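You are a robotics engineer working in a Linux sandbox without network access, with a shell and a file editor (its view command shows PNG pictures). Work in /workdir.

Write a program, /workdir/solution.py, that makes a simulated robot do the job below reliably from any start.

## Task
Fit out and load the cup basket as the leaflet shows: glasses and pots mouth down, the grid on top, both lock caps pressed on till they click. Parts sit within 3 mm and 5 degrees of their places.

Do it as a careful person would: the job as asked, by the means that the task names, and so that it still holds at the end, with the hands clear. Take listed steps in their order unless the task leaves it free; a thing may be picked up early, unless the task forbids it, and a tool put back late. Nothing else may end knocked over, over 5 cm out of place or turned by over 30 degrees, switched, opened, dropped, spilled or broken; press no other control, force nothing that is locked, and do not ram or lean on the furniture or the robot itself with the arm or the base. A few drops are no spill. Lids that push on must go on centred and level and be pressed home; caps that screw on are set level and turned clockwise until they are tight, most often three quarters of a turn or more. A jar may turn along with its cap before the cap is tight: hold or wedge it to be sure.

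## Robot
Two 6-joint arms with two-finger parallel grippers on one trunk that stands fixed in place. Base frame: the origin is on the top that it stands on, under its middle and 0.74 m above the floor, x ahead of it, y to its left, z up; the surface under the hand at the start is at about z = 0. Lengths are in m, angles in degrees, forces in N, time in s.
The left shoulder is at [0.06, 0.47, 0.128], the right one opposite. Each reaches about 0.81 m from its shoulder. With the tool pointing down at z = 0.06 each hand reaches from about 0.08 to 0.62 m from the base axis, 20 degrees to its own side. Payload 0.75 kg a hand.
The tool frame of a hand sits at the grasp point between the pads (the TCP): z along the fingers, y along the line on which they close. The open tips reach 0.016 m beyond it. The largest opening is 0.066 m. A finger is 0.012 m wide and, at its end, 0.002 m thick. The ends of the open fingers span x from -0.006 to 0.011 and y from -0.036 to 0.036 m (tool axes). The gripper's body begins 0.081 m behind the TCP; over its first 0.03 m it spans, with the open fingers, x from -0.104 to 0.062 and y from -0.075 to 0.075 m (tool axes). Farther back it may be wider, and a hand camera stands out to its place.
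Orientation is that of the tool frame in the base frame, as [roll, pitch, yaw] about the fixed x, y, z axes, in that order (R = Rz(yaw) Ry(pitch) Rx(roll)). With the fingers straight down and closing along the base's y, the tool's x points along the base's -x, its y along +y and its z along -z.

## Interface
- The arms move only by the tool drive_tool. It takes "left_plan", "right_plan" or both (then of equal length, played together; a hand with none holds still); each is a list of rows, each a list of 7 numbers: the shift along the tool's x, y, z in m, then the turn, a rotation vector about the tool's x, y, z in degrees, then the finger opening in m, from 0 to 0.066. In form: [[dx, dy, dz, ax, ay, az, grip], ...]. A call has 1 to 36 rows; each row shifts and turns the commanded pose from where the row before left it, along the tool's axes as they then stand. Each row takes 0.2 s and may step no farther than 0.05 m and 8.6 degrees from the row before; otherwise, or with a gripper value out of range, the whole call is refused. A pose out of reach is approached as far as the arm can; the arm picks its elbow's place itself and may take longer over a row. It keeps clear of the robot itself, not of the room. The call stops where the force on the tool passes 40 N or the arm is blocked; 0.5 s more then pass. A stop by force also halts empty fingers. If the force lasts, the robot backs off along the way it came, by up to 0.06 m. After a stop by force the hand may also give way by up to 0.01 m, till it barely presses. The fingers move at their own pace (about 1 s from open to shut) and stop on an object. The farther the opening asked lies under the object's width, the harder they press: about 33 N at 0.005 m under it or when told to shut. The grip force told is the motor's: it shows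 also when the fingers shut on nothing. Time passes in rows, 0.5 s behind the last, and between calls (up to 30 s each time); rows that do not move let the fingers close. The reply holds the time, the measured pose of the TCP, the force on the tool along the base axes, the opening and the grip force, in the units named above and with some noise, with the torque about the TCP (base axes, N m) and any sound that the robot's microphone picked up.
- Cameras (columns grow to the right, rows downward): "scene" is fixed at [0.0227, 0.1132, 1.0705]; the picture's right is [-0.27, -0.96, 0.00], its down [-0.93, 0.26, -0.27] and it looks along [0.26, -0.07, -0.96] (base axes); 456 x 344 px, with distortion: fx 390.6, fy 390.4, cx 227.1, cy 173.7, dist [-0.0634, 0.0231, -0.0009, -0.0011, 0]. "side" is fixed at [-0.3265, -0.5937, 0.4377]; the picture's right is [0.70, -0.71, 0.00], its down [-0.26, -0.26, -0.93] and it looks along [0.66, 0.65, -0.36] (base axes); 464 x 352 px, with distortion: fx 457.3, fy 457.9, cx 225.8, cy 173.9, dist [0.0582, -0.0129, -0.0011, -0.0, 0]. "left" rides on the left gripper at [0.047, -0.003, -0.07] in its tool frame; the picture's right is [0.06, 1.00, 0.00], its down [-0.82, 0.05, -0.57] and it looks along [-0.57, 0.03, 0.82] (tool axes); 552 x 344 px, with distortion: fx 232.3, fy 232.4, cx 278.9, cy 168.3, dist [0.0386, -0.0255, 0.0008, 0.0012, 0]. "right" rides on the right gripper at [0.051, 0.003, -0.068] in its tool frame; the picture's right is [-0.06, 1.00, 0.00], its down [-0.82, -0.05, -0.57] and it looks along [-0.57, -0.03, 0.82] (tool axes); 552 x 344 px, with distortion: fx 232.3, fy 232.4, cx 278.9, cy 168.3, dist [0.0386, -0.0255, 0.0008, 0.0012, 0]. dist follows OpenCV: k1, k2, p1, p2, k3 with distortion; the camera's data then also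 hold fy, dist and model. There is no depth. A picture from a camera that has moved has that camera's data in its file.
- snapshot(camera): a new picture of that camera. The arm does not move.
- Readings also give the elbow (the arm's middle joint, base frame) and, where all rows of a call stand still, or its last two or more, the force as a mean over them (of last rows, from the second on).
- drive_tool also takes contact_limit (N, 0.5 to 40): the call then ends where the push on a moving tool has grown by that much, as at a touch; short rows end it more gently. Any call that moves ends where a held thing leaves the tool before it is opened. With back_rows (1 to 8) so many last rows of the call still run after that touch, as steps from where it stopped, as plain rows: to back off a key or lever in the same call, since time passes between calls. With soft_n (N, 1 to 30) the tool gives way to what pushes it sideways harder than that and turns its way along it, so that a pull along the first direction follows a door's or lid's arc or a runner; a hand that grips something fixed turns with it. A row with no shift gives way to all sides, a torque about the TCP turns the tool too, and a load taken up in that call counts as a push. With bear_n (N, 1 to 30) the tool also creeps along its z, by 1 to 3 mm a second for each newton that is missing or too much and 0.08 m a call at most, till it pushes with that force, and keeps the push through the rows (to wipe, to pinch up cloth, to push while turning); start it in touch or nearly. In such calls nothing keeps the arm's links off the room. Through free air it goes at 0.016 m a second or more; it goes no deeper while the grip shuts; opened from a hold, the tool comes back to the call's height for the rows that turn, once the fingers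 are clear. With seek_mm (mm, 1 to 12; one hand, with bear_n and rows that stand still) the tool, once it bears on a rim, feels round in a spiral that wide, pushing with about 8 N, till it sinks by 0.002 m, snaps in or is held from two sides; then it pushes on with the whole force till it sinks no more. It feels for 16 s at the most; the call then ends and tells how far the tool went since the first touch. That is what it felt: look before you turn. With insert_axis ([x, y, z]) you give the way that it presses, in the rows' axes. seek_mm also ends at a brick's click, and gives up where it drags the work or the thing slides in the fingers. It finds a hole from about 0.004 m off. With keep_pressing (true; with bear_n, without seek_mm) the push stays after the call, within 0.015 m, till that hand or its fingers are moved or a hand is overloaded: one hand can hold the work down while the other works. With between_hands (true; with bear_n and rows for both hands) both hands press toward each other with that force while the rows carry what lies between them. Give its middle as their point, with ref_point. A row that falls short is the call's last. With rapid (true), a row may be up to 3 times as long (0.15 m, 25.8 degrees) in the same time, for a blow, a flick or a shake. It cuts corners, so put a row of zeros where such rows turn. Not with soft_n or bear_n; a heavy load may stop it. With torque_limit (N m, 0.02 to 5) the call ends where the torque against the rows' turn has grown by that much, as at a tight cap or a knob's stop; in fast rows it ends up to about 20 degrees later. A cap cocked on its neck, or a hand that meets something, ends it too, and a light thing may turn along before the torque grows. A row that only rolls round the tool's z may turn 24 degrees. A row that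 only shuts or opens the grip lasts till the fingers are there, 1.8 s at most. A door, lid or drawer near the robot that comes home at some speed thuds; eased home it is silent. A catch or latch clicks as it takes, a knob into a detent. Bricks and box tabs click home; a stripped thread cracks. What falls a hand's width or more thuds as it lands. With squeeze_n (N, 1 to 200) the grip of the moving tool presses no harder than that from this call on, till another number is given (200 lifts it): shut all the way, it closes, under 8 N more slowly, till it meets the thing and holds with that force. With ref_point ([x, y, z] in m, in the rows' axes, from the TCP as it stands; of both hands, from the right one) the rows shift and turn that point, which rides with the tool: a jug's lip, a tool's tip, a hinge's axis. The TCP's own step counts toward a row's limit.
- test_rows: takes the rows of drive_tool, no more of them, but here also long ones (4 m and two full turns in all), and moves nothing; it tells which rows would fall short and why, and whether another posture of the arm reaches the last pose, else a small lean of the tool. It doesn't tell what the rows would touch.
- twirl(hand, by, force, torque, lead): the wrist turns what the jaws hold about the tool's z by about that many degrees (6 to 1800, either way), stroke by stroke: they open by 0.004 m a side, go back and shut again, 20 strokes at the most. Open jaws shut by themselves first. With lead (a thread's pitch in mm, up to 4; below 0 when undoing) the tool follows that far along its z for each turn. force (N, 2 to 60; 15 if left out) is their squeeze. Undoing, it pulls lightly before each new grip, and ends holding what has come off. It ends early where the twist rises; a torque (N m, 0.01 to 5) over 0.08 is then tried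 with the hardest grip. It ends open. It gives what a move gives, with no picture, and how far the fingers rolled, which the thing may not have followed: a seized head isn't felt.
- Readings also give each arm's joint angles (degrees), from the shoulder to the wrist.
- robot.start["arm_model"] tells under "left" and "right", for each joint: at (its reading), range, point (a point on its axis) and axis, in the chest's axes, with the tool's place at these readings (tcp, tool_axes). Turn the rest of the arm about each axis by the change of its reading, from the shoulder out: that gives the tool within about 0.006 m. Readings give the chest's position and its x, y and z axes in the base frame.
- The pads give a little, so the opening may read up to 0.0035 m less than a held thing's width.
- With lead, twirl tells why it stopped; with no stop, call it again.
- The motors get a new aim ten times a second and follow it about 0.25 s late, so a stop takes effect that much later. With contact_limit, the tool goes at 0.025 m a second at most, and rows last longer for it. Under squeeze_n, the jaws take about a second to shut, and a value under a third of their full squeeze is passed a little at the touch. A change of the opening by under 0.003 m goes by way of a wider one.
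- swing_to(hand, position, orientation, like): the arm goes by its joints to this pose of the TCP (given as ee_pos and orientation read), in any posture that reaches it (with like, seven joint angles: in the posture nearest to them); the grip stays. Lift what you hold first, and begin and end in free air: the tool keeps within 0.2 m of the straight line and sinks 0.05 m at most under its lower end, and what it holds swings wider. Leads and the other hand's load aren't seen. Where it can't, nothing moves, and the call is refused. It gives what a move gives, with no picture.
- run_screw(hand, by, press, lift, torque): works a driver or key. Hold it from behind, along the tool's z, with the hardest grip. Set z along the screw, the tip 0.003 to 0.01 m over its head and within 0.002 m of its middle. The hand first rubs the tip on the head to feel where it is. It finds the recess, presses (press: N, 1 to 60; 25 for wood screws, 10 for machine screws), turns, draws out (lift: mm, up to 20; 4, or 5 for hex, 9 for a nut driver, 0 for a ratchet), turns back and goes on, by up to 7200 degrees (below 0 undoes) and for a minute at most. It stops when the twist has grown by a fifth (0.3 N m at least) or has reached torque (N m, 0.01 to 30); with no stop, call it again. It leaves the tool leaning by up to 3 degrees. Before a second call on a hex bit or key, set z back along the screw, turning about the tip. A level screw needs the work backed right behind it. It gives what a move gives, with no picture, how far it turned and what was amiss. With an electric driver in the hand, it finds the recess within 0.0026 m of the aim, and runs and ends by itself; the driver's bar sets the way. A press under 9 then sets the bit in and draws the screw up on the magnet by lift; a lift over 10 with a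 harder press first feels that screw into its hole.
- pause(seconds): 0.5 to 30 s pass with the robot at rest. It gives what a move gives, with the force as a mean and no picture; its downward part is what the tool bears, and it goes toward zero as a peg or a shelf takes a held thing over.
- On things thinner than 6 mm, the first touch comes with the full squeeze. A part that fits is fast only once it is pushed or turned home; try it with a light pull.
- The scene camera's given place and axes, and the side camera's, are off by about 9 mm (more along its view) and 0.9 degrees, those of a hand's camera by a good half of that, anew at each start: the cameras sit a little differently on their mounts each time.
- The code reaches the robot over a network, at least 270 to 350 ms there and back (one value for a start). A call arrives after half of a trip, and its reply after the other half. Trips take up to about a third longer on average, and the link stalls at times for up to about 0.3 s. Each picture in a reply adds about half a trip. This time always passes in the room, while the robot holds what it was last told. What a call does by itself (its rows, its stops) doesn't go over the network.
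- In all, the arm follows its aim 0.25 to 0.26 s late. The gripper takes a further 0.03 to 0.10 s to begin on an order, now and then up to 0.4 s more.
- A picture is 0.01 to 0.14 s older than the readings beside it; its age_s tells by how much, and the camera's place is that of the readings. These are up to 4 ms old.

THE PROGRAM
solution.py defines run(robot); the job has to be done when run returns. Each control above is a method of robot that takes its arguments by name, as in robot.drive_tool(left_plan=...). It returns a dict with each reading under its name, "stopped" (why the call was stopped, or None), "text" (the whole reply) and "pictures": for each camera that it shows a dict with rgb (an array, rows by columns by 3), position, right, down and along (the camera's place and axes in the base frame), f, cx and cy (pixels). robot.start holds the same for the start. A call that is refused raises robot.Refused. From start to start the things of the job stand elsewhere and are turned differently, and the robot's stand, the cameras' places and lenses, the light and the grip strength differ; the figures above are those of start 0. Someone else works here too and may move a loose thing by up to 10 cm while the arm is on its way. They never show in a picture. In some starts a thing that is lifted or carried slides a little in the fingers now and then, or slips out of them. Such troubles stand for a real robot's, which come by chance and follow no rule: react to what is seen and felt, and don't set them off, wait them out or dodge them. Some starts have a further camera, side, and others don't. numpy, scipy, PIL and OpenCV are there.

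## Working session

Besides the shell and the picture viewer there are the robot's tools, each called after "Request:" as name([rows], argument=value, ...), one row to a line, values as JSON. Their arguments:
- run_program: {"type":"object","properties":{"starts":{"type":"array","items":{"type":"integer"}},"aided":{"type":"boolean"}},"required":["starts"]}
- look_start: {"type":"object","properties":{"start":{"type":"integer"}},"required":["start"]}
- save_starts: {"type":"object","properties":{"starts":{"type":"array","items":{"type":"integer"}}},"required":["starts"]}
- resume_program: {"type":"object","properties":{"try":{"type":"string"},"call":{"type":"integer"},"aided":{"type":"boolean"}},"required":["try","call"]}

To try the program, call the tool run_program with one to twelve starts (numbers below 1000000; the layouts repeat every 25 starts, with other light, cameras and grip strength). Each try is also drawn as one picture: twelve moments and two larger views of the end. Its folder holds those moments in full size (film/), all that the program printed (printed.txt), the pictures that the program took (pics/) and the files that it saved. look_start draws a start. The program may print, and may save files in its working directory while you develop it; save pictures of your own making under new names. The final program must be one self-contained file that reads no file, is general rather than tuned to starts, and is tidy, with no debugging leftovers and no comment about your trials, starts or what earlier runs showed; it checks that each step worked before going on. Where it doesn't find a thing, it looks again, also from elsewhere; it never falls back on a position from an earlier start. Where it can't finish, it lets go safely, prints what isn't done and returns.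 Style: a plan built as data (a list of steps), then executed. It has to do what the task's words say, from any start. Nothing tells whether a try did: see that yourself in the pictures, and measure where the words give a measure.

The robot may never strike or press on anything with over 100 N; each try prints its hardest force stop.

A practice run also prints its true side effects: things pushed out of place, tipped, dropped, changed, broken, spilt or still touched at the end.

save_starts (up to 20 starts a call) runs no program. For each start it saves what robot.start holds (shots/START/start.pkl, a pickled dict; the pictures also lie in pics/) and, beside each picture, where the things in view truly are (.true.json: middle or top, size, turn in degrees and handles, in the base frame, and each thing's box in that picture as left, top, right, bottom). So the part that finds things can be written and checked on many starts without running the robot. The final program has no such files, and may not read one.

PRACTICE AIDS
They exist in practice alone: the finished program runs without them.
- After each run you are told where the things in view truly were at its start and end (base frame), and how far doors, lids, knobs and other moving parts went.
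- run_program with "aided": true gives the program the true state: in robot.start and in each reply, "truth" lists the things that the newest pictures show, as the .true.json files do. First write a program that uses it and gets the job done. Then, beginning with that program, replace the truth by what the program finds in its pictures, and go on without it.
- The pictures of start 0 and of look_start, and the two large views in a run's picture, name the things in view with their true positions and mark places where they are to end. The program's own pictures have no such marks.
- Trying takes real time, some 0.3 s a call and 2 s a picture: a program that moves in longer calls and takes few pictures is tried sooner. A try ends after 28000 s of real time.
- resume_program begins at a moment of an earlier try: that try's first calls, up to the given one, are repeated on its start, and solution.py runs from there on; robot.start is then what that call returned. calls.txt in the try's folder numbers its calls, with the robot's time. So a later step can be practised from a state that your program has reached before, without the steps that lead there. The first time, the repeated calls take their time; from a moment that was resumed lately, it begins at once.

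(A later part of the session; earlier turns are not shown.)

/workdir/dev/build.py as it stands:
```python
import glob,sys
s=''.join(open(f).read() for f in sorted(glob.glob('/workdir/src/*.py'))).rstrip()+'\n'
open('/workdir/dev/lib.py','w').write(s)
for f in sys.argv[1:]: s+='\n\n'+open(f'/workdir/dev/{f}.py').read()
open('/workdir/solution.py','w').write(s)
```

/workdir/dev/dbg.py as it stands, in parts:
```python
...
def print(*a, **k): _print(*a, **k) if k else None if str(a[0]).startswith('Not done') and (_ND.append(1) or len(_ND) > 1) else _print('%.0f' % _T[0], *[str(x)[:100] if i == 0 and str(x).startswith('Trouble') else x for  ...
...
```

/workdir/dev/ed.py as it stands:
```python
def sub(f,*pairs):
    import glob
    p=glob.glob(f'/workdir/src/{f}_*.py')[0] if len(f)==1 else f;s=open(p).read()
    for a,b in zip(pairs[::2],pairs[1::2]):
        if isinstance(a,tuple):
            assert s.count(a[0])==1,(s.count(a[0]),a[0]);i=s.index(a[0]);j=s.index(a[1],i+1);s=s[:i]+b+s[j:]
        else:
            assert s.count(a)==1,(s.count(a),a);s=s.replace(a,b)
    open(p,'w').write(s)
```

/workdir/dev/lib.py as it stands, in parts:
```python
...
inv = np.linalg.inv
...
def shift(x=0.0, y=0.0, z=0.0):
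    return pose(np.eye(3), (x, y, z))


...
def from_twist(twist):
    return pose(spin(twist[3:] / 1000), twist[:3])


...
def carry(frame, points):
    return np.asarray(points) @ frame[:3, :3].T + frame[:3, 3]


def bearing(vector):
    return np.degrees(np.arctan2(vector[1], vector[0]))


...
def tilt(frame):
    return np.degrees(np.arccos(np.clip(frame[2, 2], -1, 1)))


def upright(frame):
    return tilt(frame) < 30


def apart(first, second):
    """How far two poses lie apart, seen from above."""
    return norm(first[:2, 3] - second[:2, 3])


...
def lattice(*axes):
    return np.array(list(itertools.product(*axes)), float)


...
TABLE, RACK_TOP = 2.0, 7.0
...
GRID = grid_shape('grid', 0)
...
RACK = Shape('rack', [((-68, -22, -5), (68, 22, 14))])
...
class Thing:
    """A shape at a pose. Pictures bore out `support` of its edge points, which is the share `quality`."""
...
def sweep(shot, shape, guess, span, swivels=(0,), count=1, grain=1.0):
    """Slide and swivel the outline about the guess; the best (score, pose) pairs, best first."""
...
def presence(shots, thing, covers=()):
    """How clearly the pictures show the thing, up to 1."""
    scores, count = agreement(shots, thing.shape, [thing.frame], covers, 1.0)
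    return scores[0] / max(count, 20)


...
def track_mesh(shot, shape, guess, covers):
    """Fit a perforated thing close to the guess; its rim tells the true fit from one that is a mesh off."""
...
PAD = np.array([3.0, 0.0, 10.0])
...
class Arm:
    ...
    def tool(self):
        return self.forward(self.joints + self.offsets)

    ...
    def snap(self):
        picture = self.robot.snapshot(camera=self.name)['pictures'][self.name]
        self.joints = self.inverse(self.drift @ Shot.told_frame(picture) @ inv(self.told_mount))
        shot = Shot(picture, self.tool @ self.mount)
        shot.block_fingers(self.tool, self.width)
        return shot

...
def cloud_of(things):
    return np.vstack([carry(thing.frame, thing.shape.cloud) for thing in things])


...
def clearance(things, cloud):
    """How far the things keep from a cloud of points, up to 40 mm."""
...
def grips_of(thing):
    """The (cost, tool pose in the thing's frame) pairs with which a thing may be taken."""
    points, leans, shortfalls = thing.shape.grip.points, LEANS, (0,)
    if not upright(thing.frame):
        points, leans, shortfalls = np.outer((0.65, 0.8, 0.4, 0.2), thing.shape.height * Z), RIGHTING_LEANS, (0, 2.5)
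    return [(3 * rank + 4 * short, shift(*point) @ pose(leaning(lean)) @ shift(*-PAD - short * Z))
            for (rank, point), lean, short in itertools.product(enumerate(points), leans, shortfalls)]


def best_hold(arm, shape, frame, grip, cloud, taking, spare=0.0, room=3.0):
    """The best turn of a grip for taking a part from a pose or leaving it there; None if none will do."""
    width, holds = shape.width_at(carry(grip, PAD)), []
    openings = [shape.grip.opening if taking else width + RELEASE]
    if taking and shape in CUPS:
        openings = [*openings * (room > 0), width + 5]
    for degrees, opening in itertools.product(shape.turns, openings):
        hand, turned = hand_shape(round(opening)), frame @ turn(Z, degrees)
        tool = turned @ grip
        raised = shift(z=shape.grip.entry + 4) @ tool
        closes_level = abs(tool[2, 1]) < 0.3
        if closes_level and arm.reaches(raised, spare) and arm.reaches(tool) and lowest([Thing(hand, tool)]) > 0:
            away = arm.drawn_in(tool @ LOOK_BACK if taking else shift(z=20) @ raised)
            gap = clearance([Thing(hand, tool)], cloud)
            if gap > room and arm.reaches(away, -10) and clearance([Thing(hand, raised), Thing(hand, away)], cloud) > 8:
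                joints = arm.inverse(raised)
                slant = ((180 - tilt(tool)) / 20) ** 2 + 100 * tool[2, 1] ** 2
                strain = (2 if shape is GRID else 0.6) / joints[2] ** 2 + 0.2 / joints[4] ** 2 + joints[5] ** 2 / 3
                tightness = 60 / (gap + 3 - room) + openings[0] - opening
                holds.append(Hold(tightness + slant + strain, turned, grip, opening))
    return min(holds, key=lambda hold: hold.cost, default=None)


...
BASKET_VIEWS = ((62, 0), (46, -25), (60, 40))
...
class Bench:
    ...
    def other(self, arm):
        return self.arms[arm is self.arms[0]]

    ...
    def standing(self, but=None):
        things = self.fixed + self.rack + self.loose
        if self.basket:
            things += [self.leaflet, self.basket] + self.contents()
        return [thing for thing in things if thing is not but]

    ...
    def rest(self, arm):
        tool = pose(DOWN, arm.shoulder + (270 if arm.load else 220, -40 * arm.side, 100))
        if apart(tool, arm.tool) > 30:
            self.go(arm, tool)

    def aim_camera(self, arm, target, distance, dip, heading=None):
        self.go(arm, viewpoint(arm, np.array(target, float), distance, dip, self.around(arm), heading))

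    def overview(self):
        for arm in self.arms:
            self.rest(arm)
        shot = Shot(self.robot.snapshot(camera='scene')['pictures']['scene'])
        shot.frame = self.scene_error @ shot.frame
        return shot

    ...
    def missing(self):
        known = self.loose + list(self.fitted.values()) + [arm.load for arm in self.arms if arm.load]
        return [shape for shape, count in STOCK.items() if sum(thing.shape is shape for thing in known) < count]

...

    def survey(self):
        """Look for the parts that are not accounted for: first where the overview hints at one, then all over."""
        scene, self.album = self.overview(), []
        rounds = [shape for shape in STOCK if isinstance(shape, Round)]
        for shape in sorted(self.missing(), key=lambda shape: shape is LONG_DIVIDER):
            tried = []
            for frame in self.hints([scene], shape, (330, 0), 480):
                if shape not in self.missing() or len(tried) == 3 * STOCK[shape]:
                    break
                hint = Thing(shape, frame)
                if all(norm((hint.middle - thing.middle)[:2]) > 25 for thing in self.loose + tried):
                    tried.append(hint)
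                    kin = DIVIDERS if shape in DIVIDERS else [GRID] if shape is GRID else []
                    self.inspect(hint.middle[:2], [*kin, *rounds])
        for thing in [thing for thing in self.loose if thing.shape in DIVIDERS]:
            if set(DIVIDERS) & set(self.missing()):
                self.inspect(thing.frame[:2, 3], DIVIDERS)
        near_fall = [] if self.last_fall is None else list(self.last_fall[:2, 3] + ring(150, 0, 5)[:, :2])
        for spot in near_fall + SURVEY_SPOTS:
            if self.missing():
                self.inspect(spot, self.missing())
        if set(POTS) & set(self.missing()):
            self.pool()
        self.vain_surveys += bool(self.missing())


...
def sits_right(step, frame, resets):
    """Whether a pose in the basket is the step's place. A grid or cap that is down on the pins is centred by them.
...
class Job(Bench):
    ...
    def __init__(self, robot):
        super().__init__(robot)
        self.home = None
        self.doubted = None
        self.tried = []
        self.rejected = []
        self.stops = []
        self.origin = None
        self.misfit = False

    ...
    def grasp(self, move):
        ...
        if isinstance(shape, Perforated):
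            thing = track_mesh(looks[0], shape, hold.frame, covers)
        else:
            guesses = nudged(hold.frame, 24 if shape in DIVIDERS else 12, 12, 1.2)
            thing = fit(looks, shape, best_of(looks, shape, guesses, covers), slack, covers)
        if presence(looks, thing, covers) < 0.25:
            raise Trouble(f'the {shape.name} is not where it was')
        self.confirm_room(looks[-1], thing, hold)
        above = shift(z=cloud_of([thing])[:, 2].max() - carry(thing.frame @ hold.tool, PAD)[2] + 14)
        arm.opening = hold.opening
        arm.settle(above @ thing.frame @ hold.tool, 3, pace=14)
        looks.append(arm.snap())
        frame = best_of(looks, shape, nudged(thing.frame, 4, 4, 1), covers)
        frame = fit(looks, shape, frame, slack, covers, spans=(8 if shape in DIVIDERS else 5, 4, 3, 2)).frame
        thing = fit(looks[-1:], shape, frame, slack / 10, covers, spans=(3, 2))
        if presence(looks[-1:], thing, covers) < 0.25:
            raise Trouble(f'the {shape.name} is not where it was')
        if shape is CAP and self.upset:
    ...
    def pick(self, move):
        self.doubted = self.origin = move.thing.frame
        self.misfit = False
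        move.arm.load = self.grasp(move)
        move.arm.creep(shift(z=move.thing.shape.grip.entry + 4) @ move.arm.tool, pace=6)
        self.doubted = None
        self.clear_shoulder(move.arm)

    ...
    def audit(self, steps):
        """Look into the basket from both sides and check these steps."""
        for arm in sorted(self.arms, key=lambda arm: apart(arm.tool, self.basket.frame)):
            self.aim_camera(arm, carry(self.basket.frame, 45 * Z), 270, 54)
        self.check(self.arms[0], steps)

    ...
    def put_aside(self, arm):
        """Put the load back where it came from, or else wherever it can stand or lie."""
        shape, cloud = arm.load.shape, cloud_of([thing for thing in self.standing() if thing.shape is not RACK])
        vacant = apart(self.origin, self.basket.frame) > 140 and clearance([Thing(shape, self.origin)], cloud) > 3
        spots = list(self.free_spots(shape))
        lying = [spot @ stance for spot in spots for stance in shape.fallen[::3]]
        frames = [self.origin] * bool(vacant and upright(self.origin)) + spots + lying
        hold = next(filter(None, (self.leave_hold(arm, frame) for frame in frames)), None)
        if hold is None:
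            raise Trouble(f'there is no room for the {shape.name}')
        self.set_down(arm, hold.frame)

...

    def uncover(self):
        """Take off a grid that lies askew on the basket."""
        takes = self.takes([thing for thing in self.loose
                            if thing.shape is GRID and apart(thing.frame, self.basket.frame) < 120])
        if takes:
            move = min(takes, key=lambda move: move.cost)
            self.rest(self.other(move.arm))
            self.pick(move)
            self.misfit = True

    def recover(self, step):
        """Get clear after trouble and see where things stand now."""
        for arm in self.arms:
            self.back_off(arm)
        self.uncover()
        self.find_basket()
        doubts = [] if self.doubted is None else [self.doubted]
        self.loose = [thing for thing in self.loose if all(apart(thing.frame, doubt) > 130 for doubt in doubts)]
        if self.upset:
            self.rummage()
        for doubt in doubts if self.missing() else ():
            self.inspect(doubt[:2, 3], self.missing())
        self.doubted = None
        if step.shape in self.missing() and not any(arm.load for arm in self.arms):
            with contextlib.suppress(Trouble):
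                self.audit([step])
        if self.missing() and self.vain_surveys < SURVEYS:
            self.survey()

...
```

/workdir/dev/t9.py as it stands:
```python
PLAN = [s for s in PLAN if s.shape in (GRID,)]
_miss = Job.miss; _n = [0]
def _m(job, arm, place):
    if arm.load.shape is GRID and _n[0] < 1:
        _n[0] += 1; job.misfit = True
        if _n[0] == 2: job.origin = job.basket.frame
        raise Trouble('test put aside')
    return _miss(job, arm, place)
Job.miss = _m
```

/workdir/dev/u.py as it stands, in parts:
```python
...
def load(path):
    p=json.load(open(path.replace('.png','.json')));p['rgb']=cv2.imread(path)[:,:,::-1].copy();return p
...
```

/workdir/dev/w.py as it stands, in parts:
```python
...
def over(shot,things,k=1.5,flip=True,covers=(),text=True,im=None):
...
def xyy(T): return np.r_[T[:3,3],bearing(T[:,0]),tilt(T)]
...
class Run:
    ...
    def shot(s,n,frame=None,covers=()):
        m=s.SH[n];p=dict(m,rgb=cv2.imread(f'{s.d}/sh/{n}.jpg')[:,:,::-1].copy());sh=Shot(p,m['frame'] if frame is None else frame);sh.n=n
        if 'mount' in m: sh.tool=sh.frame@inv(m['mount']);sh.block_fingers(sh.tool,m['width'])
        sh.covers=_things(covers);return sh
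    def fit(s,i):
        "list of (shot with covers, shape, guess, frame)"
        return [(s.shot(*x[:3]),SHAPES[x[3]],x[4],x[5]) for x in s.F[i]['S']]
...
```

View /workdir/runs/045_start141/film.png

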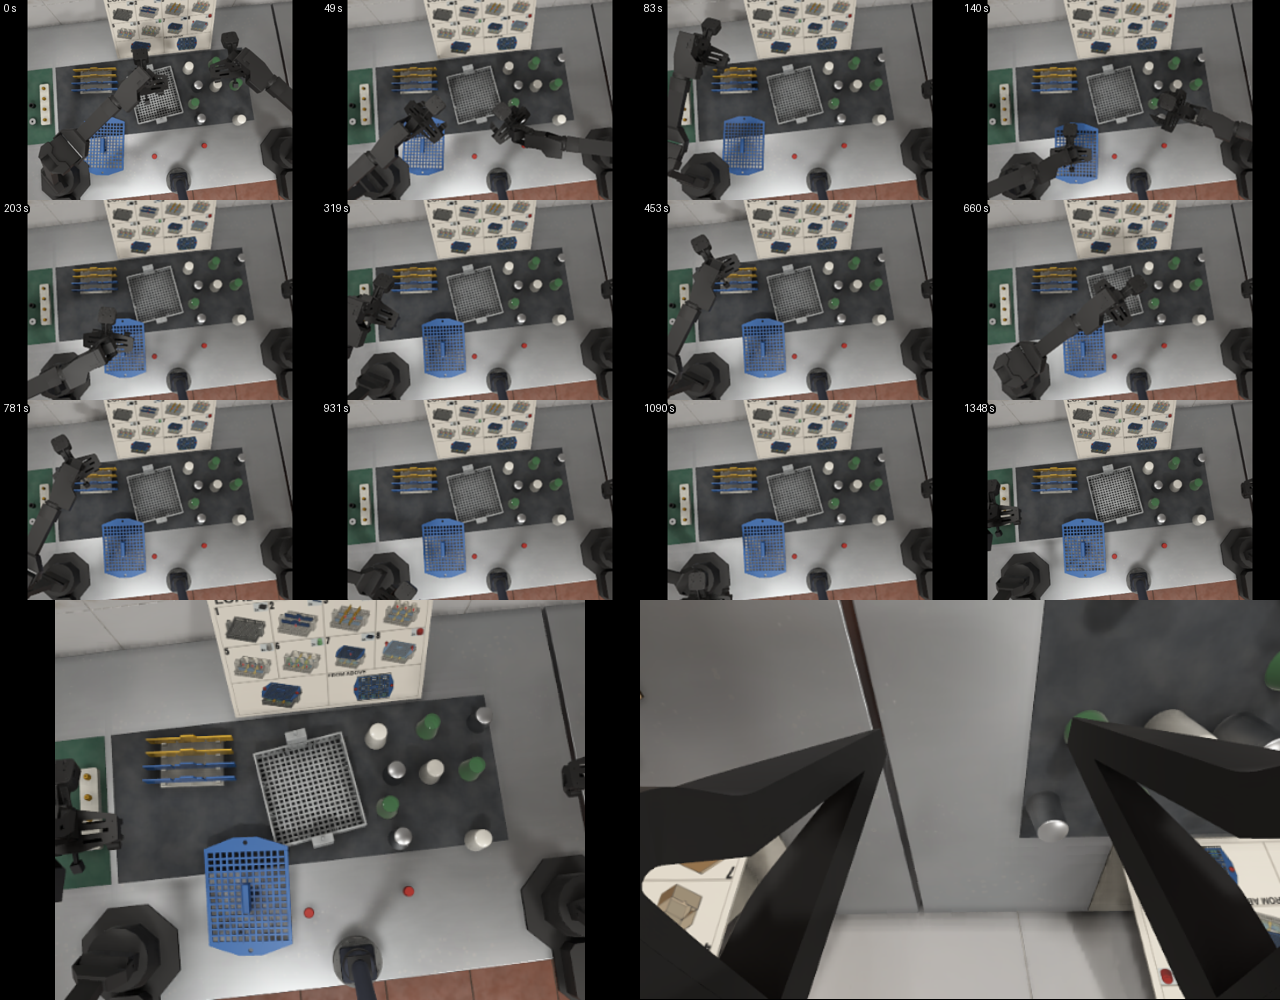

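```bash
cd /workdir; cat src/c_vision.py; cat dev/w.py; cat dev/r9.py | head -30
```

```text
# ---------------------------------------------------------------- vision

# A shape is brighter than its surroundings in its channel; in 'grey' it may be darker too.
CHANNELS = {
    'grey': lambda r, g, b: (r + g + b) / 3,
    'dark': lambda r, g, b: -(r + g + b) / 3,
    'pale': lambda r, g, b: np.minimum(r + g, g + b) / 2 - abs(r - b) / 4,
    'paper': lambda r, g, b: 2 * r + 2 * g - 3.5 * b,
    'blue': lambda r, g, b: np.maximum(b - r, 0),
    'yellow': lambda r, g, b: np.maximum(np.minimum(r, g) - b, 0),
    'green': lambda r, g, b: np.maximum(2 * g - r - b - abs(r - b) / 2, -10),
    'red': lambda r, g, b: np.maximum(np.minimum(r - g, r - 2 * g + b), 0),
}
FINGER_HULLS = ([(8.7, 0, 15.8), (-1.6, 0, 15.8), (8.7, 2.2, 15.8), (18.6, 24.5, -35), (-28, 7.5, -58), (18, 6, -58)],
                [(18, 5, -35), (18.6, 25, -35), (27, 23, -47), (29, 22, -53), (26, 22, -60), (19, 22, -62),
                 (27, 6, -47), (-28, 7.5, -60)])


def sample(image, pixels):
    flat = pixels.reshape(len(pixels), -1, 2).astype(np.float32)
    values = cv2.remap(image, flat, None, cv2.INTER_LINEAR, borderMode=cv2.BORDER_REPLICATE)
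    return values.reshape(pixels.shape[:-1] + image.shape[2:])


def hidden(eye, points, things):
    """Which points lie behind one of the things, seen from the eye."""
    result = np.zeros(len(points), bool)
    for thing in things:
        local = inv(thing.frame)
        starts = carry(local, points).T
        rays = carry(local, eye)[:, None] - starts + 1e-9
        skin = 1 / norm(rays, axis=0)
        for low, high in thing.shape.boxes:
            a, b = (low[:, None] - starts) / rays, (high[:, None] - starts) / rays
            result |= np.minimum(np.maximum(a, b).min(0), 1) > np.maximum(np.minimum(a, b).max(0), skin)
    return result


class Shot:
    """A picture with the pose of its camera."""

    def __init__(self, picture, frame=None):
        self.picture = picture
        self.frame = self.told_frame(picture) if frame is None else frame
        rgb = picture['rgb'].astype(np.float32)
        few = rgb[::4, ::4].reshape(-1, 3) + 1
        brightness = few.mean(1)
        well_lit = (brightness > np.percentile(brightness, 30)) & (few.max(1) < 250)
        plain = well_lit & (np.ptp(few, axis=1) < 0.3 * brightness)
        cast = np.median(few[plain] / brightness[plain, None], axis=0) if plain.any() else np.ones(3, np.float32)
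        self.rgb = rgb / cast
        self.blocked = np.ones(rgb.shape[:2], np.uint8)
        self.blocked[4:-4, 4:-4] = 0
        self.covers = []
        self.channels, self.fields = {}, {}

    @staticmethod
    def told_frame(picture):
        axes = np.array([picture['right'], picture['down'], picture['along']], float).T
        return pose(Rotation.from_matrix(axes).as_matrix(), 1000 * np.array(picture['position']))

    @property
    def eye(self):
        return self.frame[:3, 3]

    def block_fingers(self, tool, opening):
        mask = np.zeros_like(self.blocked)
        for hull, side in itertools.product(FINGER_HULLS, (1, -1)):
            corners = (np.array(hull) + Y * opening / 2) * (1, side, 1)
            points = np.vstack([corners + share * (corner - corners) for corner in corners for share in (0, 0.25, 0.5)])
            pixels = np.clip(self.project(carry(tool, points)), -2000, 2000).astype(np.int32)
            cv2.fillConvexPoly(mask, cv2.convexHull(pixels), 1)
        self.blocked |= cv2.dilate(mask, np.ones((7, 7), np.uint8))

    def project(self, points):
        local = (points - self.eye) @ self.frame[:3, :3]
        depth = np.maximum(local[..., 2], 1)
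        x, y = local[..., 0] / depth, local[..., 1] / depth
        lens = self.picture
        k1, k2, p1, p2 = lens.get('dist', (0, 0, 0, 0))[:4]
        r2 = np.minimum(x * x + y * y, 2.6)
        gain = 1 + k1 * r2 + k2 * r2 * r2 + 2 * p1 * np.clip(y, -2, 2) + 2 * p2 * np.clip(x, -2, 2)
        return np.stack([lens['f'] * (x * gain + p2 * r2) + lens['cx'],
                         lens.get('fy', lens['f']) * (y * gain + p1 * r2) + lens['cy']], -1)

    def shows(self, pixels):
        height, width = self.blocked.shape
        rows = np.clip(pixels[..., 1], 0, height - 1).astype(int)
        return self.blocked[rows, np.clip(pixels[..., 0], 0, width - 1).astype(int)] == 0

    def channel(self, colour):
        if colour not in self.channels:
            self.channels[colour] = cv2.GaussianBlur(CHANNELS[colour](*cv2.split(self.rgb)), (0, 0), 0.6)
        return self.channels[colour]

    def field(self, colour, blur):
        if (colour, blur) not in self.fields:
            self.fields[colour, blur] = edge_field(self.channel(colour), colour, blur, self.blocked == 0)
        return self.fields[colour, blur]

    def edges(self, shape, frame):
        return shape.edges(carry(inv(frame), self.eye))

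    def visible_edges(self, shape, frame, covers=()):
        rows = self.edges(shape, frame)
        rows = rows[self.shows(self.project(carry(frame, rows[:, :3])))]
        covers = [*covers, *self.covers] + ([Thing(shape, frame)] if isinstance(shape, Perforated) else [])
        return rows[~hidden(self.eye, carry(frame, rows[:, :3]), covers)]

    def trace(self, rows, frame):
        """The pixels and outward normals of an edge table at a pose."""
        pixels, ahead, outside = (self.project(carry(frame, rows[:, :3] + 0.1 * step))
                                  for step in (0, rows[:, 3:6], rows[:, 6:]))
        return pixels, outward_normals(ahead - pixels, outside - pixels)

    def agreement(self, colour, rows, frames, blur):
        """How well an edge table agrees with the picture at poses near the first one, summed over its rows."""
        if not len(rows):
            return np.zeros(len(frames))
        ways = unsigned(self.trace(rows, frames[0])[1] @ (1, 1j), colour)
        pixels = self.project(rows[:, :3] @ frames[:, :3, :3].transpose(0, 2, 1) + frames[:, None, :3, 3])
        values = sample(self.field(colour, blur), pixels)
        return values[..., 0] @ ways.real + values[..., 1] @ ways.imag

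    def edge_offsets(self, colour, pixels, normals, span):
        """How far along each normal the likeliest edge lies (pixels); nan where there is none."""
        steps = np.arange(-span - 1, span + 1.01, 0.5)
        probes = pixels[:, None] + steps[:, None] * normals[:, None]
        sideways = (normals[:, ::-1] * (1, -1))[:, None]
        profile = sum(sample(self.channel(colour), probes + k * sideways) for k in (-1, 0, 1)) / 3
        fall = profile[:, :-2] - profile[:, 2:]
        if colour == 'grey':
            fall = abs(fall)
        before, here, after, steps = fall[:, :-2], fall[:, 1:-1], fall[:, 2:], steps[2:-2]
        merit = np.where((here >= before) & (here > after) & (here > 2.5), here, 0) ** 0.5
        best = (np.arange(len(pixels)), (merit * np.exp(-0.5 * (steps / span) ** 2)).argmax(1))
        bend = np.minimum(before[best] - 2 * here[best] + after[best], -1e-6)
        return np.where(merit[best] > 0, steps[best[1]] + 0.25 * (before[best] - after[best]) / bend, np.nan)


def outward_normals(tangents, outward):
    normals = tangents[:, 1::-1] * (1, -1)
    normals /= norm(normals, axis=1)[:, None] + 1e-12
    return normals * np.sign((normals * outward[:, :2]).sum(1))[:, None]


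def edge_field(image, colour, blur, mask):
    """Per pixel, the way out of the bright side as a vector whose length saturates with contrast."""
    smooth = cv2.GaussianBlur(image, (0, 0), blur)
    slope = -(cv2.Sobel(smooth, -1, 1, 0) + 1j * cv2.Sobel(smooth, -1, 0, 1)) / 8
    ways = unsigned(slope / (abs(slope) + 2.5 / blur), colour) * mask
    return np.dstack([ways.real, ways.imag]).astype(np.float32)


def unsigned(ways, colour):
    """Directions with their angle doubled where either side of an edge may be the bright one."""
    return ways * ways / (abs(ways) + 1e-9) if colour == 'grey' else ways


def sweep(shot, shape, guess, span, swivels=(0,), count=1, grain=1.0):
    """Slide and swivel the outline about the guess; the best (score, pose) pairs, best first."""
    rows = shape.outline
    level = np.median(carry(guess, rows[:, :3])[:, 2])
    centre = np.r_[guess[:2, 3], level]
    cell = grain * max(norm(shot.eye - centre) / shot.picture['f'], shape.radius / 100)

    def flattened(points):
        return (shot.eye + (points - shot.eye) * ((level - shot.eye[2]) / (points[:, 2:] - shot.eye[2])))[:, :2]

    stencils = []
    for degrees in swivels:
        points, ahead, outside = (flattened(carry(swivelled(guess, degrees), rows[:, :3] + 0.1 * step))
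                                  for step in (0, rows[:, 3:6], rows[:, 6:]))
        ways = unsigned(outward_normals(ahead - points, outside - points) @ (1, 1j), shape.colour)
        stencils.append((np.round((points - centre[:2]) / cell).astype(int), ways))
    margin, slide = max(abs(cells).max() for cells, _ in stencils), int(span / cell) + 1
    ticks = np.arange(-margin - slide, margin + slide + 1) * cell
    pixels = shot.project(np.stack(np.broadcast_arrays(ticks, ticks[:, None], 0), -1) + centre)
    field = edge_field(sample(shot.channel(shape.colour), pixels), shape.colour, 1.0, shot.shows(pixels))
    scores = np.full((2 * slide + 1,) * 2, -1, np.float32)
    angles = np.zeros_like(scores)
    for degrees, (cells, ways) in zip(swivels, stencils):
        stencil = np.zeros((2 * margin + 1, 2 * margin + 1, 2), np.float32)
        np.add.at(stencil, (cells[:, 1] + margin, cells[:, 0] + margin), np.c_[ways.real, ways.imag] / len(ways))
        score = cv2.matchTemplate(field, stencil, cv2.TM_CCORR)
        angles[score > scores] = degrees
        scores = np.maximum(score, scores)
    peaks = []
    for _ in range(count):
        row, column = np.unravel_index(scores.argmax(), scores.shape)
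        frame = shift((column - slide) * cell, (row - slide) * cell) @ swivelled(guess, angles[row, column])
        peaks.append((float(scores[row, column]), frame))
        covered = (carry(frame, shape.cloud)[:, :2] - centre[:2]) / cell + slide
        hull = cv2.convexHull(np.vstack([covered, (column, row)]).astype(np.int32))
        cv2.fillConvexPoly(scores, hull, -1)
        cv2.polylines(scores, [hull], True, -1, int(16 / cell) + 1)
    return peaks


def agreement(shots, shape, frames, covers, blur):
    """How well the edge points of poses near the first one agree with the pictures, summed up, and how many show."""
    frames = np.array(frames)
    tables = [shot.visible_edges(shape, frames[0], covers) for shot in shots]
    tables = [rows[::1 + len(rows) // 300 * 2] for rows in tables]
    scores = sum(shot.agreement(shape.colour, rows, frames, blur) for shot, rows in zip(shots, tables))
    return scores, sum(map(len, tables))


def best_of(shots, shape, frames, covers=(), lead=0.0):
    """Of poses near the first one, the one that agrees best with the pictures; the first has a lead."""
    scores, _ = agreement(shots, shape, frames, covers, 1.5)
    scores[0] += lead
    return frames[scores.argmax()]


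def presence(shots, thing, covers=()):
    """How clearly the pictures show the thing, up to 1."""
    scores, count = agreement(shots, thing.shape, [thing.frame], covers, 1.0)
    return scores[0] / max(count, 20)


def adjust(sightings, slack, spans):
    """Find the values with which shapes lie best on the edges in pictures.

    A sighting is a shot, a shape, its pose as a function of the values, and what may cover it.
    `slack` is how far each value may be from zero. Returns the values and, for each sighting,
    how many of its edge points were found and how many should show.
    """
    def misses(values):
        return [((shot.project(carry(pose_at(values), points)) - targets) * normals).sum(1)
                for (shot, _, pose_at, _), (points, targets, normals) in zip(sightings, matches)]

    values, stiffness = np.zeros(len(slack)), np.diag(1 / np.square(slack))
    for span in spans:
        matches, visible = [], []
        for shot, shape, pose_at, covers in sightings:
            rows = shot.visible_edges(shape, pose_at(values), covers)
            pixels, normals = shot.trace(rows, pose_at(values))
            offsets = shot.edge_offsets(shape.colour, pixels, normals, span) if len(rows) else np.zeros(0)
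            found = ~np.isnan(offsets)
            matches.append((rows[found, :3], (pixels + offsets[:, None] * normals)[found], normals[found]))
            visible.append(len(rows))
        errors = np.concatenate(misses(values))
        probes = values + 0.01 * np.eye(len(slack))
        slopes = np.stack([np.concatenate(misses(probe)) - errors for probe in probes], 1) / 0.01
        for _ in range(4):
            weighted = slopes.T / (1 + (3 * errors / span) ** 2) / 0.6 ** 2
            step = -np.linalg.solve(weighted @ slopes + stiffness, weighted @ errors + stiffness @ values)
            values, errors = values + step, errors + slopes @ step
    return values, np.array([(abs(errors) < 0.8).sum() for errors in misses(values)]), np.array(visible)


def twisted(frame, twist, pivot=(0, 0, 0)):
    """The pose moved by a twist about a pivot, both given in its own frame."""
    return frame @ shift(*pivot) @ from_twist(twist) @ shift(*np.negative(pivot))


def fit(shots, shape, guess, slack, covers=(), spans=(3, 2, 1.5), pivot=(0, 0, 0)):
    """Refine a pose that may be off by the twist `slack`."""
    sightings = [(shot, shape, lambda twist: twisted(guess, twist, pivot), covers) for shot in shots]
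    twist, found, visible = adjust(sightings, slack, spans)
    quality = found.sum() / max(visible.sum(), 0.2 * len(shape.outline))
    return Thing(shape, twisted(guess, twist, pivot), quality, found.sum())


def slid(frame, slides):
    """Copies of the pose, slid along its own axes."""
    frames = np.tile(frame, (len(slides), 1, 1))
    frames[:, :3, 3] = carry(frame, slides)
    return frames


def around_zero(low, high, step):
    return np.r_[0:high + step / 2:step, -step:low - step / 2:-step]


def nudged(frame, along, across, step):
    """The pose, followed by copies that are slid on the level, along its y and square to it."""
    base = shift(*frame[:3, 3]) @ turn(Z, bearing(frame[:, 1]) - 90)
    slides = lattice(around_zero(-along, along, step), around_zero(-across, across, step), (0,))
    return slid(base, slides) @ inv(base) @ frame


def scan(shots, shape, stances, spot, span, strictness=1.0):
    """The poses on the table around a spot at which the pictures hint at a round shape, best first."""
    step = 1.7 * norm(shots[0].eye - (*spot, 0)) / shots[0].picture['f']
    slides, ticks = nudged(shift(z=TABLE), 9 * step, 9 * step, step), around_zero(-span, span, 19 * step)
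    peaks = []
    for tile, stance in itertools.product(lattice(ticks, ticks) + spot, stances):
        frames = shift(*tile) @ slides @ stance
        tables = [shot.edges(shape, frames[0])[::2] for shot in shots]
        scores = sum(shot.agreement(shape.colour, rows, frames, 1.5) / len(rows) for shot, rows in zip(shots, tables))
        if scores.max() > 0.3 * strictness * len(shots):
            peaks.append((scores.max(), frames[scores.argmax()]))
    hints = []
    for _, frame in sorted(peaks, key=lambda peak: -peak[0]):
        if all(apart(frame, hint) > 8 or frame[:, 2] @ hint[:, 2] < 0.9 for hint in hints):
            hints.append(frame)
            yield frame


def sight_lines(shot, things):
    """The lines from the camera to the edge points of the things, and how clearly each point shows."""
    lines, clarity = [np.zeros((0, 3))], [np.zeros(0)]
    for thing in things:
        colour = thing.shape.colour
        rows = shot.visible_edges(thing.shape, thing.frame, [other for other in things if other is not thing])
        if len(rows):
            pixels, normals = shot.trace(rows, thing.frame)
            lines.append(carry(thing.frame, rows[:, :3]) - shot.eye)
            ways = unsigned(normals @ (1, 1j), colour)
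            clarity.append((sample(shot.field(colour, 1.0), pixels) @ (1, -1j) * ways).real)
    return np.vstack(lines), np.concatenate(clarity)


def tumbled_fits(shots, shape, things):
    """Fits of a round shape that rests any way up in the first of the things, from pictures of several sides."""
    def possible(places):
        """The places that are not taken, and through which the known edges do not show."""
        for other in things:
            if isinstance(other.shape, Round):
                places = places[norm(places - other.middle, axis=1) > 38]
        sums, counts = np.zeros((2, len(places)))
        for eye, lines, clarity in sights:
            along = (places - eye) @ lines.T / norm(lines, axis=1)
            in_line = along ** 2 > norm(places - eye, axis=1)[:, None] ** 2 - 16 ** 2
            behind = in_line & (along < norm(lines, axis=1) + 10)
            sums, counts = sums + behind @ clarity, counts + behind.sum(1)
        return places[sums < 0.25 * counts + 2]

    def refined(frame):
        for _ in range(3):
            thing = fit(shots, shape, frame, (3, 3, 3, 150, 150, 0.01), things, (4, 3, 2, 1.5), middle)
            frame = thing.frame
        thing.quality *= presence(shots, thing, things) * min(thing.support / 25 / len(shots), 1)
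        return thing

    sights = [(shot.eye, *sight_lines(shot, things)) for shot in shots]
    middle, block, options = shape.height / 2 * Z, lattice(*[around_zero(-17.5, 17.5, 3.5)] * 3), []
    attitudes = [turn(Z, heading) @ turn(Y, lean) @ shift(*-middle) for lean in range(0, 181, 18)
                 for heading in np.arange(0, 360, 20 / max(np.sin(np.radians(lean)), 0.05))]
    for centre in lattice(around_zero(-77, 77, 38.5), around_zero(-77, 77, 38.5), (42, 80)):
        places = possible(carry(things[0].frame, centre + block))
        for attitude in attitudes if len(places) else ():
            frames = slid(shift(), places) @ attitude
            scores, count = agreement(shots, shape, frames, (), 1.5)
            options.append((scores.max() / max(count, 30 * len(shots)), frames[scores.argmax()]))
    fits = [refined(twisted(frame, np.r_[0, 0, 0, flip * Y], middle))
            for _, frame in sorted(options, key=lambda option: -option[0])[:16] for flip in (0, 1000 * np.pi)]
    return [thing for thing in fits if len(possible(thing.middle[None]))]


def track_mesh(shot, shape, guess, covers):
    """Fit a perforated thing close to the guess; its rim tells the true fit from one that is a mesh off."""
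    frame = best_of([shot], shape, nudged(guess, 6, 6, 1), covers)
    frame = fit([shot], shape, frame, (2, 2, 3, 10, 10, 10), covers, spans=(4, 3, 2)).frame
    meshes = [frame @ shift(*slide) for slide in lattice((0, -1, 1), (0, -1, 1)) * shape.pitch]
    frame = best_of([shot], shape.rim, meshes, covers, lead=4)
    return fit([shot], shape, frame, (1, 1, 1, 5, 5, 5), covers, spans=(2, 1.5))


import sys,time;sys.path.insert(0,'/workdir/dev')
import os;os.environ['OPENBLAS_NUM_THREADS']='1'
from u import pickle,json,glob,mont,snaps,zoom,plot
from lib import *
np.set_printoptions(precision=2,suppress=True,linewidth=170)
def over(shot,things,k=1.5,flip=True,covers=(),text=True,im=None):
    im=im if im is not None else cv2.resize(shot.picture['rgb'],None,fx=k,fy=k,interpolation=cv2.INTER_CUBIC);L=[]
    for t in things:
        P=shot.visible_edges(t.shape,t.frame,covers);u,n=shot.trace(P,t.frame)
        if not len(P): continue
        o=shot.edge_offsets(t.shape.colour,u,n,1.5)
        for (x,y),e in zip(u,o): cv2.circle(im,(int((x+.5)*k*16-8),int((y+.5)*k*16-8)),10,(0,255,0) if abs(e)<.8 else (255,0,255),-1,cv2.LINE_AA,4)
        L.append((u.mean(0)*k,'%s %.2f'%(t.shape.name[:5],t.quality)))
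    if flip: im=im[::-1,::-1].copy()
    for c,s in L if text else (): cv2.putText(im,s,tuple(int(v) for v in (np.array(im.shape[1::-1])-c if flip else c)),0,.45,(255,255,0),1)
    return im
def xyy(T): return np.r_[T[:3,3],bearing(T[:,0]),tilt(T)]
def shots006(s,idx):
    st=pickle.load(open(f'shots/{s}/start.pkl','rb'));C=pickle.load(open('dev/cal.pkl','rb'))
    class R: start=st
    S=snaps(f'006_start{s}');out=[]
    for i in idx:
        A=Arm(R,S[i]['cam']);A.mount,A.offsets,b=C[s,A.name];A.note(S[i]['read']);sh=A.shot_of(S[i]);sh.basket=Thing(BASKET,b);sh.arm=A;out.append(sh)
    return out
import lib as _lib
SHAPES={v.name:v for k,v in vars(_lib).items() if isinstance(v,Shape)};SHAPES.update({k+'.rim':v.rim for k,v in list(SHAPES.items()) if hasattr(v,'rim')});SHAPES['rim']=BASKET.rim
def _things(L): return [Thing(Shape('hand',b) if b is not None else SHAPES[n],f) for n,f,b in L]
class Run:
    def __init__(s,name):
        s.d=glob.glob(f'runs/{name}')[-1] if '_' in name else name;s.SH,s.F=pickle.load(open(s.d+'/fits.pkl','rb'))
    def shot(s,n,frame=None,covers=()):
        m=s.SH[n];p=dict(m,rgb=cv2.imread(f'{s.d}/sh/{n}.jpg')[:,:,::-1].copy());sh=Shot(p,m['frame'] if frame is None else frame);sh.n=n
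        if 'mount' in m: sh.tool=sh.frame@inv(m['mount']);sh.block_fingers(sh.tool,m['width'])
        sh.covers=_things(covers);return sh
    def fit(s,i):
        "list of (shot with covers, shape, guess, frame)"
        return [(s.shot(*x[:3]),SHAPES[x[3]],x[4],x[5]) for x in s.F[i]['S']]
    def ims(s,i,k=1.4,guess=False):
        D={}
        for sh,shape,g,f in s.fit(i): D[sh.n]=over(sh,[Thing(shape,g if guess else f)],k,text=False,flip=False,im=D.get(sh.n))
        for n in D:
            D[n]=D[n][::-1,::-1].copy();cv2.putText(D[n],'%s #%d sh%d'%(s.d[5:],i,n),(4,16),0,.5,(255,255,0),1)
        return list(D.values())
import re
def bench(R,cls=None):
    L=open(R.d+'/log.txt').read();c=re.search(r'CAL.*\)\] \[(.*?)\] leaflet \[(.*?)\] \[(.*?)\]',L);b,l,e=[np.array(x.split(),float) for x in c.groups()]
    class Rb: start=pickle.load(open('shots/0/start.pkl','rb'))
    J=(cls or Job)(Rb);J.basket=Thing(BASKET,shift(*b[:3])@turn(Z,b[3]));J.leaflet=Thing(LEAFLET,shift(*l[:3])@turn(Y,30));J.scene_error=shift(*e);J.home=b[:2]
    m=re.search(r'\n *(\d+) MAP (.*) missing',L);J.map=[Thing(SHAPES[n.strip()],shift(*v[:3])@turn(Z,v[3])) for n,v in ((n,np.array(v.split(),float)) for n,v in re.findall(r'([a-z ]+) \[(.*?)\]',m[2]))];J.tmap=int(m[1])
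    return J
from r4 import *
for run,i,add in ((105,738,0),(100,754,1),(106,591,1),(101,360,1),(105,939,1)):
    shots,shape,others,F=case(f'034_start{run}',i);b=others[0].frame
    if add: others.append(Thing(shape,pickle.load(open(f'dev/tumb_{run}_{i}.pkl','rb'))))
    t=time.time();th=find_tumbled(shots,SAUCE_POT,others)
    print(run,i,'%.0fs'%(time.time()-t),th and (th.quality,carry(inv(b),th.middle),tilt(th.frame)))
```

```bash
cd /workdir && cat > dev/p1.py <<'EOF'
from w import *
def propped_fit(shots, shape, spot):
    leans = [from_twist(np.r_[0, 0, 0, lean, 0]) for lean in lattice(*[range(-400, 401, 200)] * 2)]
    peaks = [sweep(shots[0], shape, shift(*spot, height) @ lean, 130, range(0, 180, 4), grain=2.5)[0]
             for height in range(15, 100, 18) for lean in leans]
    fits = []
    for sc, frame in sorted(peaks, key=lambda peak: -peak[0])[:12]:
        f0=frame
        for spans in ((8, 6, 5, 4), (5, 4, 3, 2)):
            frame = fit(shots[:1], shape.rim, frame, (8, 8, 15, 150, 150, 40), spans=spans).frame
        frame = track_mesh(shots[0], shape, frame, ()).frame
        fits.append(fit(shots[:1], shape, frame, (2,2,3,30,30,10)))
        print('%.2f'%sc,xyy(f0),xyy(fits[-1].frame),'%.2f'%fits[-1].quality,fits[-1].support,'%.2f'%presence(shots[:1],fits[-1]))
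    return max(fits, key=lambda thing: thing.support)
if __name__=='__main__':
    R=Run('045_start141')
    for n in range(37,46): print(n,R.SH[n].get('arm'),R.SH[n]['frame'][:3,3])
    ims=[]
    for n in (39,40):
        sh=[R.shot(n)];t=time.time();th=propped_fit(sh,GRID,(227,123));print(time.time()-t)
        ims.append(over(sh[0],[th],1.2))
    cv2.imwrite('v/a.png',np.hstack(ims)[:,:,::-1])
EOF
python3 dev/build.py; ./py dev/p1.py
```

```text
37 left [132.22 298.59 132.71]
38 left [266.33 181.89 335.35]
39 left [197.78 184.62 353.06]
40 left [ 57.13 215.29 298.28]
41 left [265.53 184.18 267.72]
42 None [ 170.8   61.6 1096.6]
43 left [131.78 272.29 353.49]
44 left [ -6.04 316.3  299.15]
45 left [277.54 348.68 353.66]
0.44 [157.59 185.1   15.   176.    22.92] [150.8  208.73  24.44 175.92  10.93] 0.96 190 0.87
0.44 [183.15 207.05  15.   161.56  25.62] [190.49 199.24   3.15 165.38  33.38] 0.40 111 0.32
0.43 [183.16 199.72  15.   164.    22.92] [190.61 199.27   3.46 165.34  33.49] 0.39 110 0.32
0.43 [168.61 199.64  15.   168.    11.46] [150.54 210.03  30.19 174.72   5.22] 0.82 158 0.81
0.43 [146.6  185.13  15.    -2.3   25.62] [150.8  208.75  24.51  -4.09  10.87] 0.96 190 0.87
0.43 [181.96 209.62  33.   161.56  25.62] [150.73 211.18  34.52 173.83   4.63] 0.71 130 0.77
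0.42 [168.59 192.36  15.   169.16  16.21] [189.83 199.64   4.57 165.48  33.12] 0.39 109 0.33
0.42 [157.66 195.99  15.   176.    11.46] [150.87 208.69  24.06 175.93  11.08] 0.96 191 0.87
0.42 [143.84 188.83  33.    -2.3   25.62] [150.65 208.81  25.25  -4.11  10.58] 0.96 198 0.87
0.41 [154.34 199.12  33.   176.    11.46] [150.86 208.71  24.18 175.93  11.07] 0.96 190 0.87
0.41 [146.68 196.01  15.    -1.16  16.21] [150.87 208.7   24.1   -4.08  11.06] 0.96 191 0.87
0.41 [179.85 213.93  51.   161.56  25.62] [150.98 212.68  40.42 173.     7.29] 0.65 115 0.72
14.473219394683838
0.52 [200.06 213.93  51.   157.56  25.62] [149.24 225.42  36.34 166.51  15.03] 0.34 80 0.27
0.52 [216.54 210.14  33.   157.56  25.62] [197.04 214.56  21.35 159.89  15.63] 0.22 72 0.15
0.52 [227.   203.15  15.   157.56  25.62] [190.42 212.9   20.45 160.45  12.61] 0.22 71 0.13
0.47 [185.21 217.03  33.   166.84  16.21] [150.39 209.1   23.37 176.03  10.91] 1.00 237 0.89
0.47 [216.55 199.66  33.   160.    22.92] [236.49 196.16  19.3  162.5   30.03] 0.28 130 0.23
0.47 [227.   192.2   15.   160.    22.92] [242.45 191.55   7.19 163.    28.65] 0.28 134 0.23
0.46 [189.95 220.67  69.   153.56  25.62] [238.85 198.73  27.99 160.97  33.84] 0.26 126 0.24
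0.46 [173.11 220.67  51.   162.84  16.21] [150.39 209.1   23.36 176.03  10.92] 1.00 237 0.89
0.46 [160.87 206.54  33.   176.     0.  ] [150.38 209.11  23.38 176.02  10.91] 1.00 237 0.89
0.44 [197.89 195.78  15.   172.    11.46] [176.9  196.33  -2.24 175.02   7.43] 0.38 109 0.29
0.44 [203.42 203.83  51.   160.    22.92] [234.29 201.8   35.11 160.56  34.71] 0.27 125 0.26
0.44 [169.75 207.2   51.   172.    11.46] [150.39 209.1   23.37 176.03  10.91] 1.00 237 0.89
16.186461925506592
```

View /workdir/v/a.png

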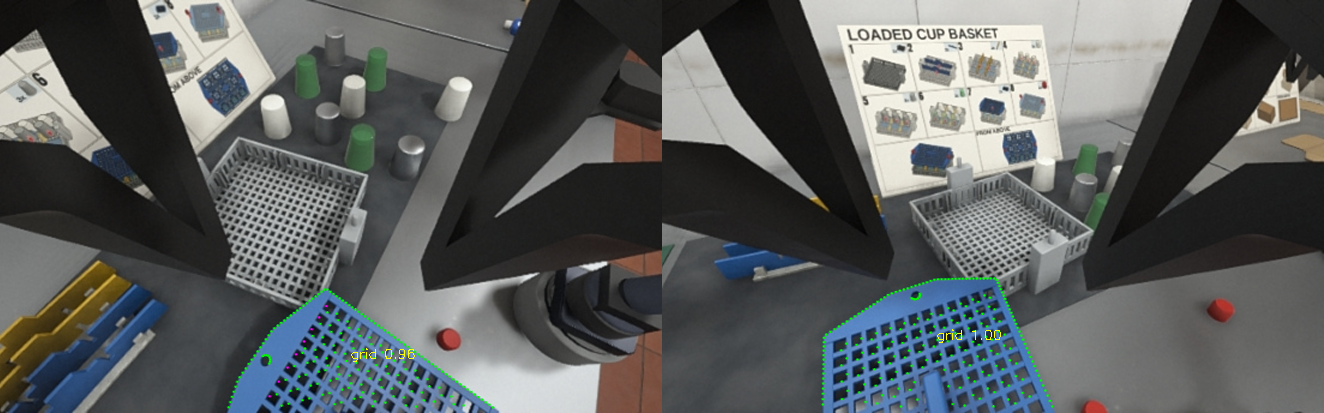

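```bash
cd /workdir && cat > /tmp/e4.py <<'EOF'
from ed import sub
sub('c',
'''    return fit([shot], shape, frame, (1, 1, 1, 5, 5, 5), covers, spans=(2, 1.5))
''',
'''    return fit([shot], shape, frame, (1, 1, 1, 5, 5, 5), covers, spans=(2, 1.5))


def propped_fit(shot, shape, spot):
    """Fit a perforated plate that lies near the spot, perhaps aslant on other things."""
    def refined(frame):
        for spans in ((8, 6, 5, 4), (5, 4, 3, 2)):
            frame = fit([shot], shape.rim, frame, (8, 8, 15, 150, 150, 40), spans=spans).frame
        return fit([shot], shape, track_mesh(shot, shape, frame, ()).frame, (2, 2, 3, 30, 30, 10))

    peaks = [sweep(shot, shape, from_twist(np.r_[spot, stance, 0]), 70, range(0, 180, 4), grain=2.5)[0]
             for stance in lattice(range(15, 100, 18), range(-400, 401, 200), range(-400, 401, 200))]
    return max((refined(frame) for _, frame in sorted(peaks, key=lambda peak: -peak[0])[:16]),
               key=lambda thing: thing.quality * thing.support)
''')
sub('f',
'''    def survey(self):
''',
'''    def seek_grid(self):
        """The grid, however it has fallen; None if it is not found."""
        hint = sweep(self.overview(), GRID, shift(*self.last_fall[:2, 3], 40), 260, range(0, 180, 4), grain=2)[0][1]
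        for (dip, aside), arm in itertools.product(BASKET_VIEWS, [arm for arm in self.arms if arm.load is None]):
            with contextlib.suppress(Trouble):
                self.rest(self.other(arm))
                self.aim_camera(arm, hint[:3, 3], 330, dip, bearing(hint[:3, 3] - arm.shoulder) + aside * arm.side)
                grid = propped_fit(arm.snap(), GRID, hint[:2, 3])
                if grid.quality > 0.75 and grid.support > 150:
                    return grid
        return None

    def survey(self):
''')
sub('e',
'''        closes_level = abs(tool[2, 1]) < 0.3
''',
'''        closes_level = abs(tool[2, 1]) < (0.6 if shape is GRID else 0.3)
''',
'''    if not upright(thing.frame):
''',
'''    if isinstance(thing.shape, Round) and not upright(thing.frame):
''')
sub('g',
'''        self.origin = None
''',
'''        self.origins = {}
''',
'''        above = shift(z=cloud_of([thing])[:, 2].max() - carry(thing.frame @ hold.tool, PAD)[2] + 14)
''',
'''        up = thing.frame[:3, 2] if shape is GRID else Z
        above = shift(*up * (14 + max((cloud_of([thing]) - carry(thing.frame @ hold.tool, PAD)) @ up)))
''',
'''        self.doubted = self.origin = move.thing.frame
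        self.misfit = False
''',
'''        self.doubted, self.misfit = move.thing.frame, False
        if tilt(move.thing.frame) < 3 and apart(move.thing.frame, self.basket.frame) > 140:
            self.origins[move.thing.shape] = move.thing.frame
''',
'''        shape, cloud = arm.load.shape, cloud_of([thing for thing in self.standing() if thing.shape is not RACK])
        vacant = apart(self.origin, self.basket.frame) > 140 and clearance([Thing(shape, self.origin)], cloud) > 3
''',
'''        shape, origin = arm.load.shape, self.origins.get(arm.load.shape)
        vacant = origin is not None and clearance([Thing(shape, origin)], cloud_of(self.loose + [self.basket])) > 3
''',
'''[self.origin] * bool(vacant and upright(self.origin))''', '''[origin] * bool(vacant)''',
'''    def uncover(self):
        """Take off a grid that lies askew on the basket."""
        takes = self.takes([thing for thing in self.loose
                            if thing.shape is GRID and apart(thing.frame, self.basket.frame) < 120])
''',
'''    def uncover(self, step):
        """Take up a grid that lies askew on the basket or on something else."""
        grid = GRID in self.missing() and self.last_fall is not None and self.seek_grid()
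        if grid and step.shape is GRID and sits_right(step, inv(self.basket.frame) @ grid.frame, 0):
            self.audit([step])
        elif grid:
            self.loose.append(grid)
            self.doubted = None
        takes = self.takes([thing for thing in self.loose if thing.shape is GRID and thing.frame[2, 3] > TABLE + 6])
''',
'''        self.uncover()
''', '''        self.uncover(step)
''')
EOF
./py /tmp/e4.py; grep -n "STEP grid" runs/043_start130/log.txt runs/040_start12[578]/log.txt runs/040_start13[1234]/log.txt runs/040_start14*/log.txt; head -3 runs/043_start130/calls.txt | cut -c1-200
```

```text
runs/043_start130/log.txt:763: 765 STEP grid (0, 0, 73.5, 0) cpu 46
runs/040_start125/log.txt:848: 834 STEP grid (0, 0, 73.5, 0) cpu 57
runs/040_start127/log.txt:775: 801 STEP grid (0, 0, 73.5, 0) cpu 48
runs/040_start128/log.txt:968: 972 STEP grid (0, 0, 73.5, 0) cpu 78
runs/040_start131/log.txt:968: 990 STEP grid (0, 0, 73.5, 0) cpu 78
runs/040_start132/log.txt:795: 869 STEP grid (0, 0, 73.5, 0) cpu 64
runs/040_start132/log.txt:893: 940 STEP grid (0, 0, 73.5, 0) cpu 68
runs/040_start133/log.txt:848: 848 STEP grid (0, 0, 73.5, 0) cpu 60
runs/040_start134/log.txt:889: 907 STEP grid (0, 0, 73.5, 0) cpu 54
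runs/040_start141/log.txt:841: 847 STEP grid (0, 0, 73.5, 0) cpu 59
runs/040_start143/log.txt:822: 849 STEP grid (0, 0, 73.5, 0) cpu 56
runs/040_start143/log.txt:934: 920 STEP grid (0, 0, 73.5, 0) cpu 60
runs/040_start143/log.txt:1012: 975 STEP grid (0, 0, 73.5, 0) cpu 63
1 0.9 s swing_to
2 4.8 s drive_tool
3 5.8 s swing_to
```

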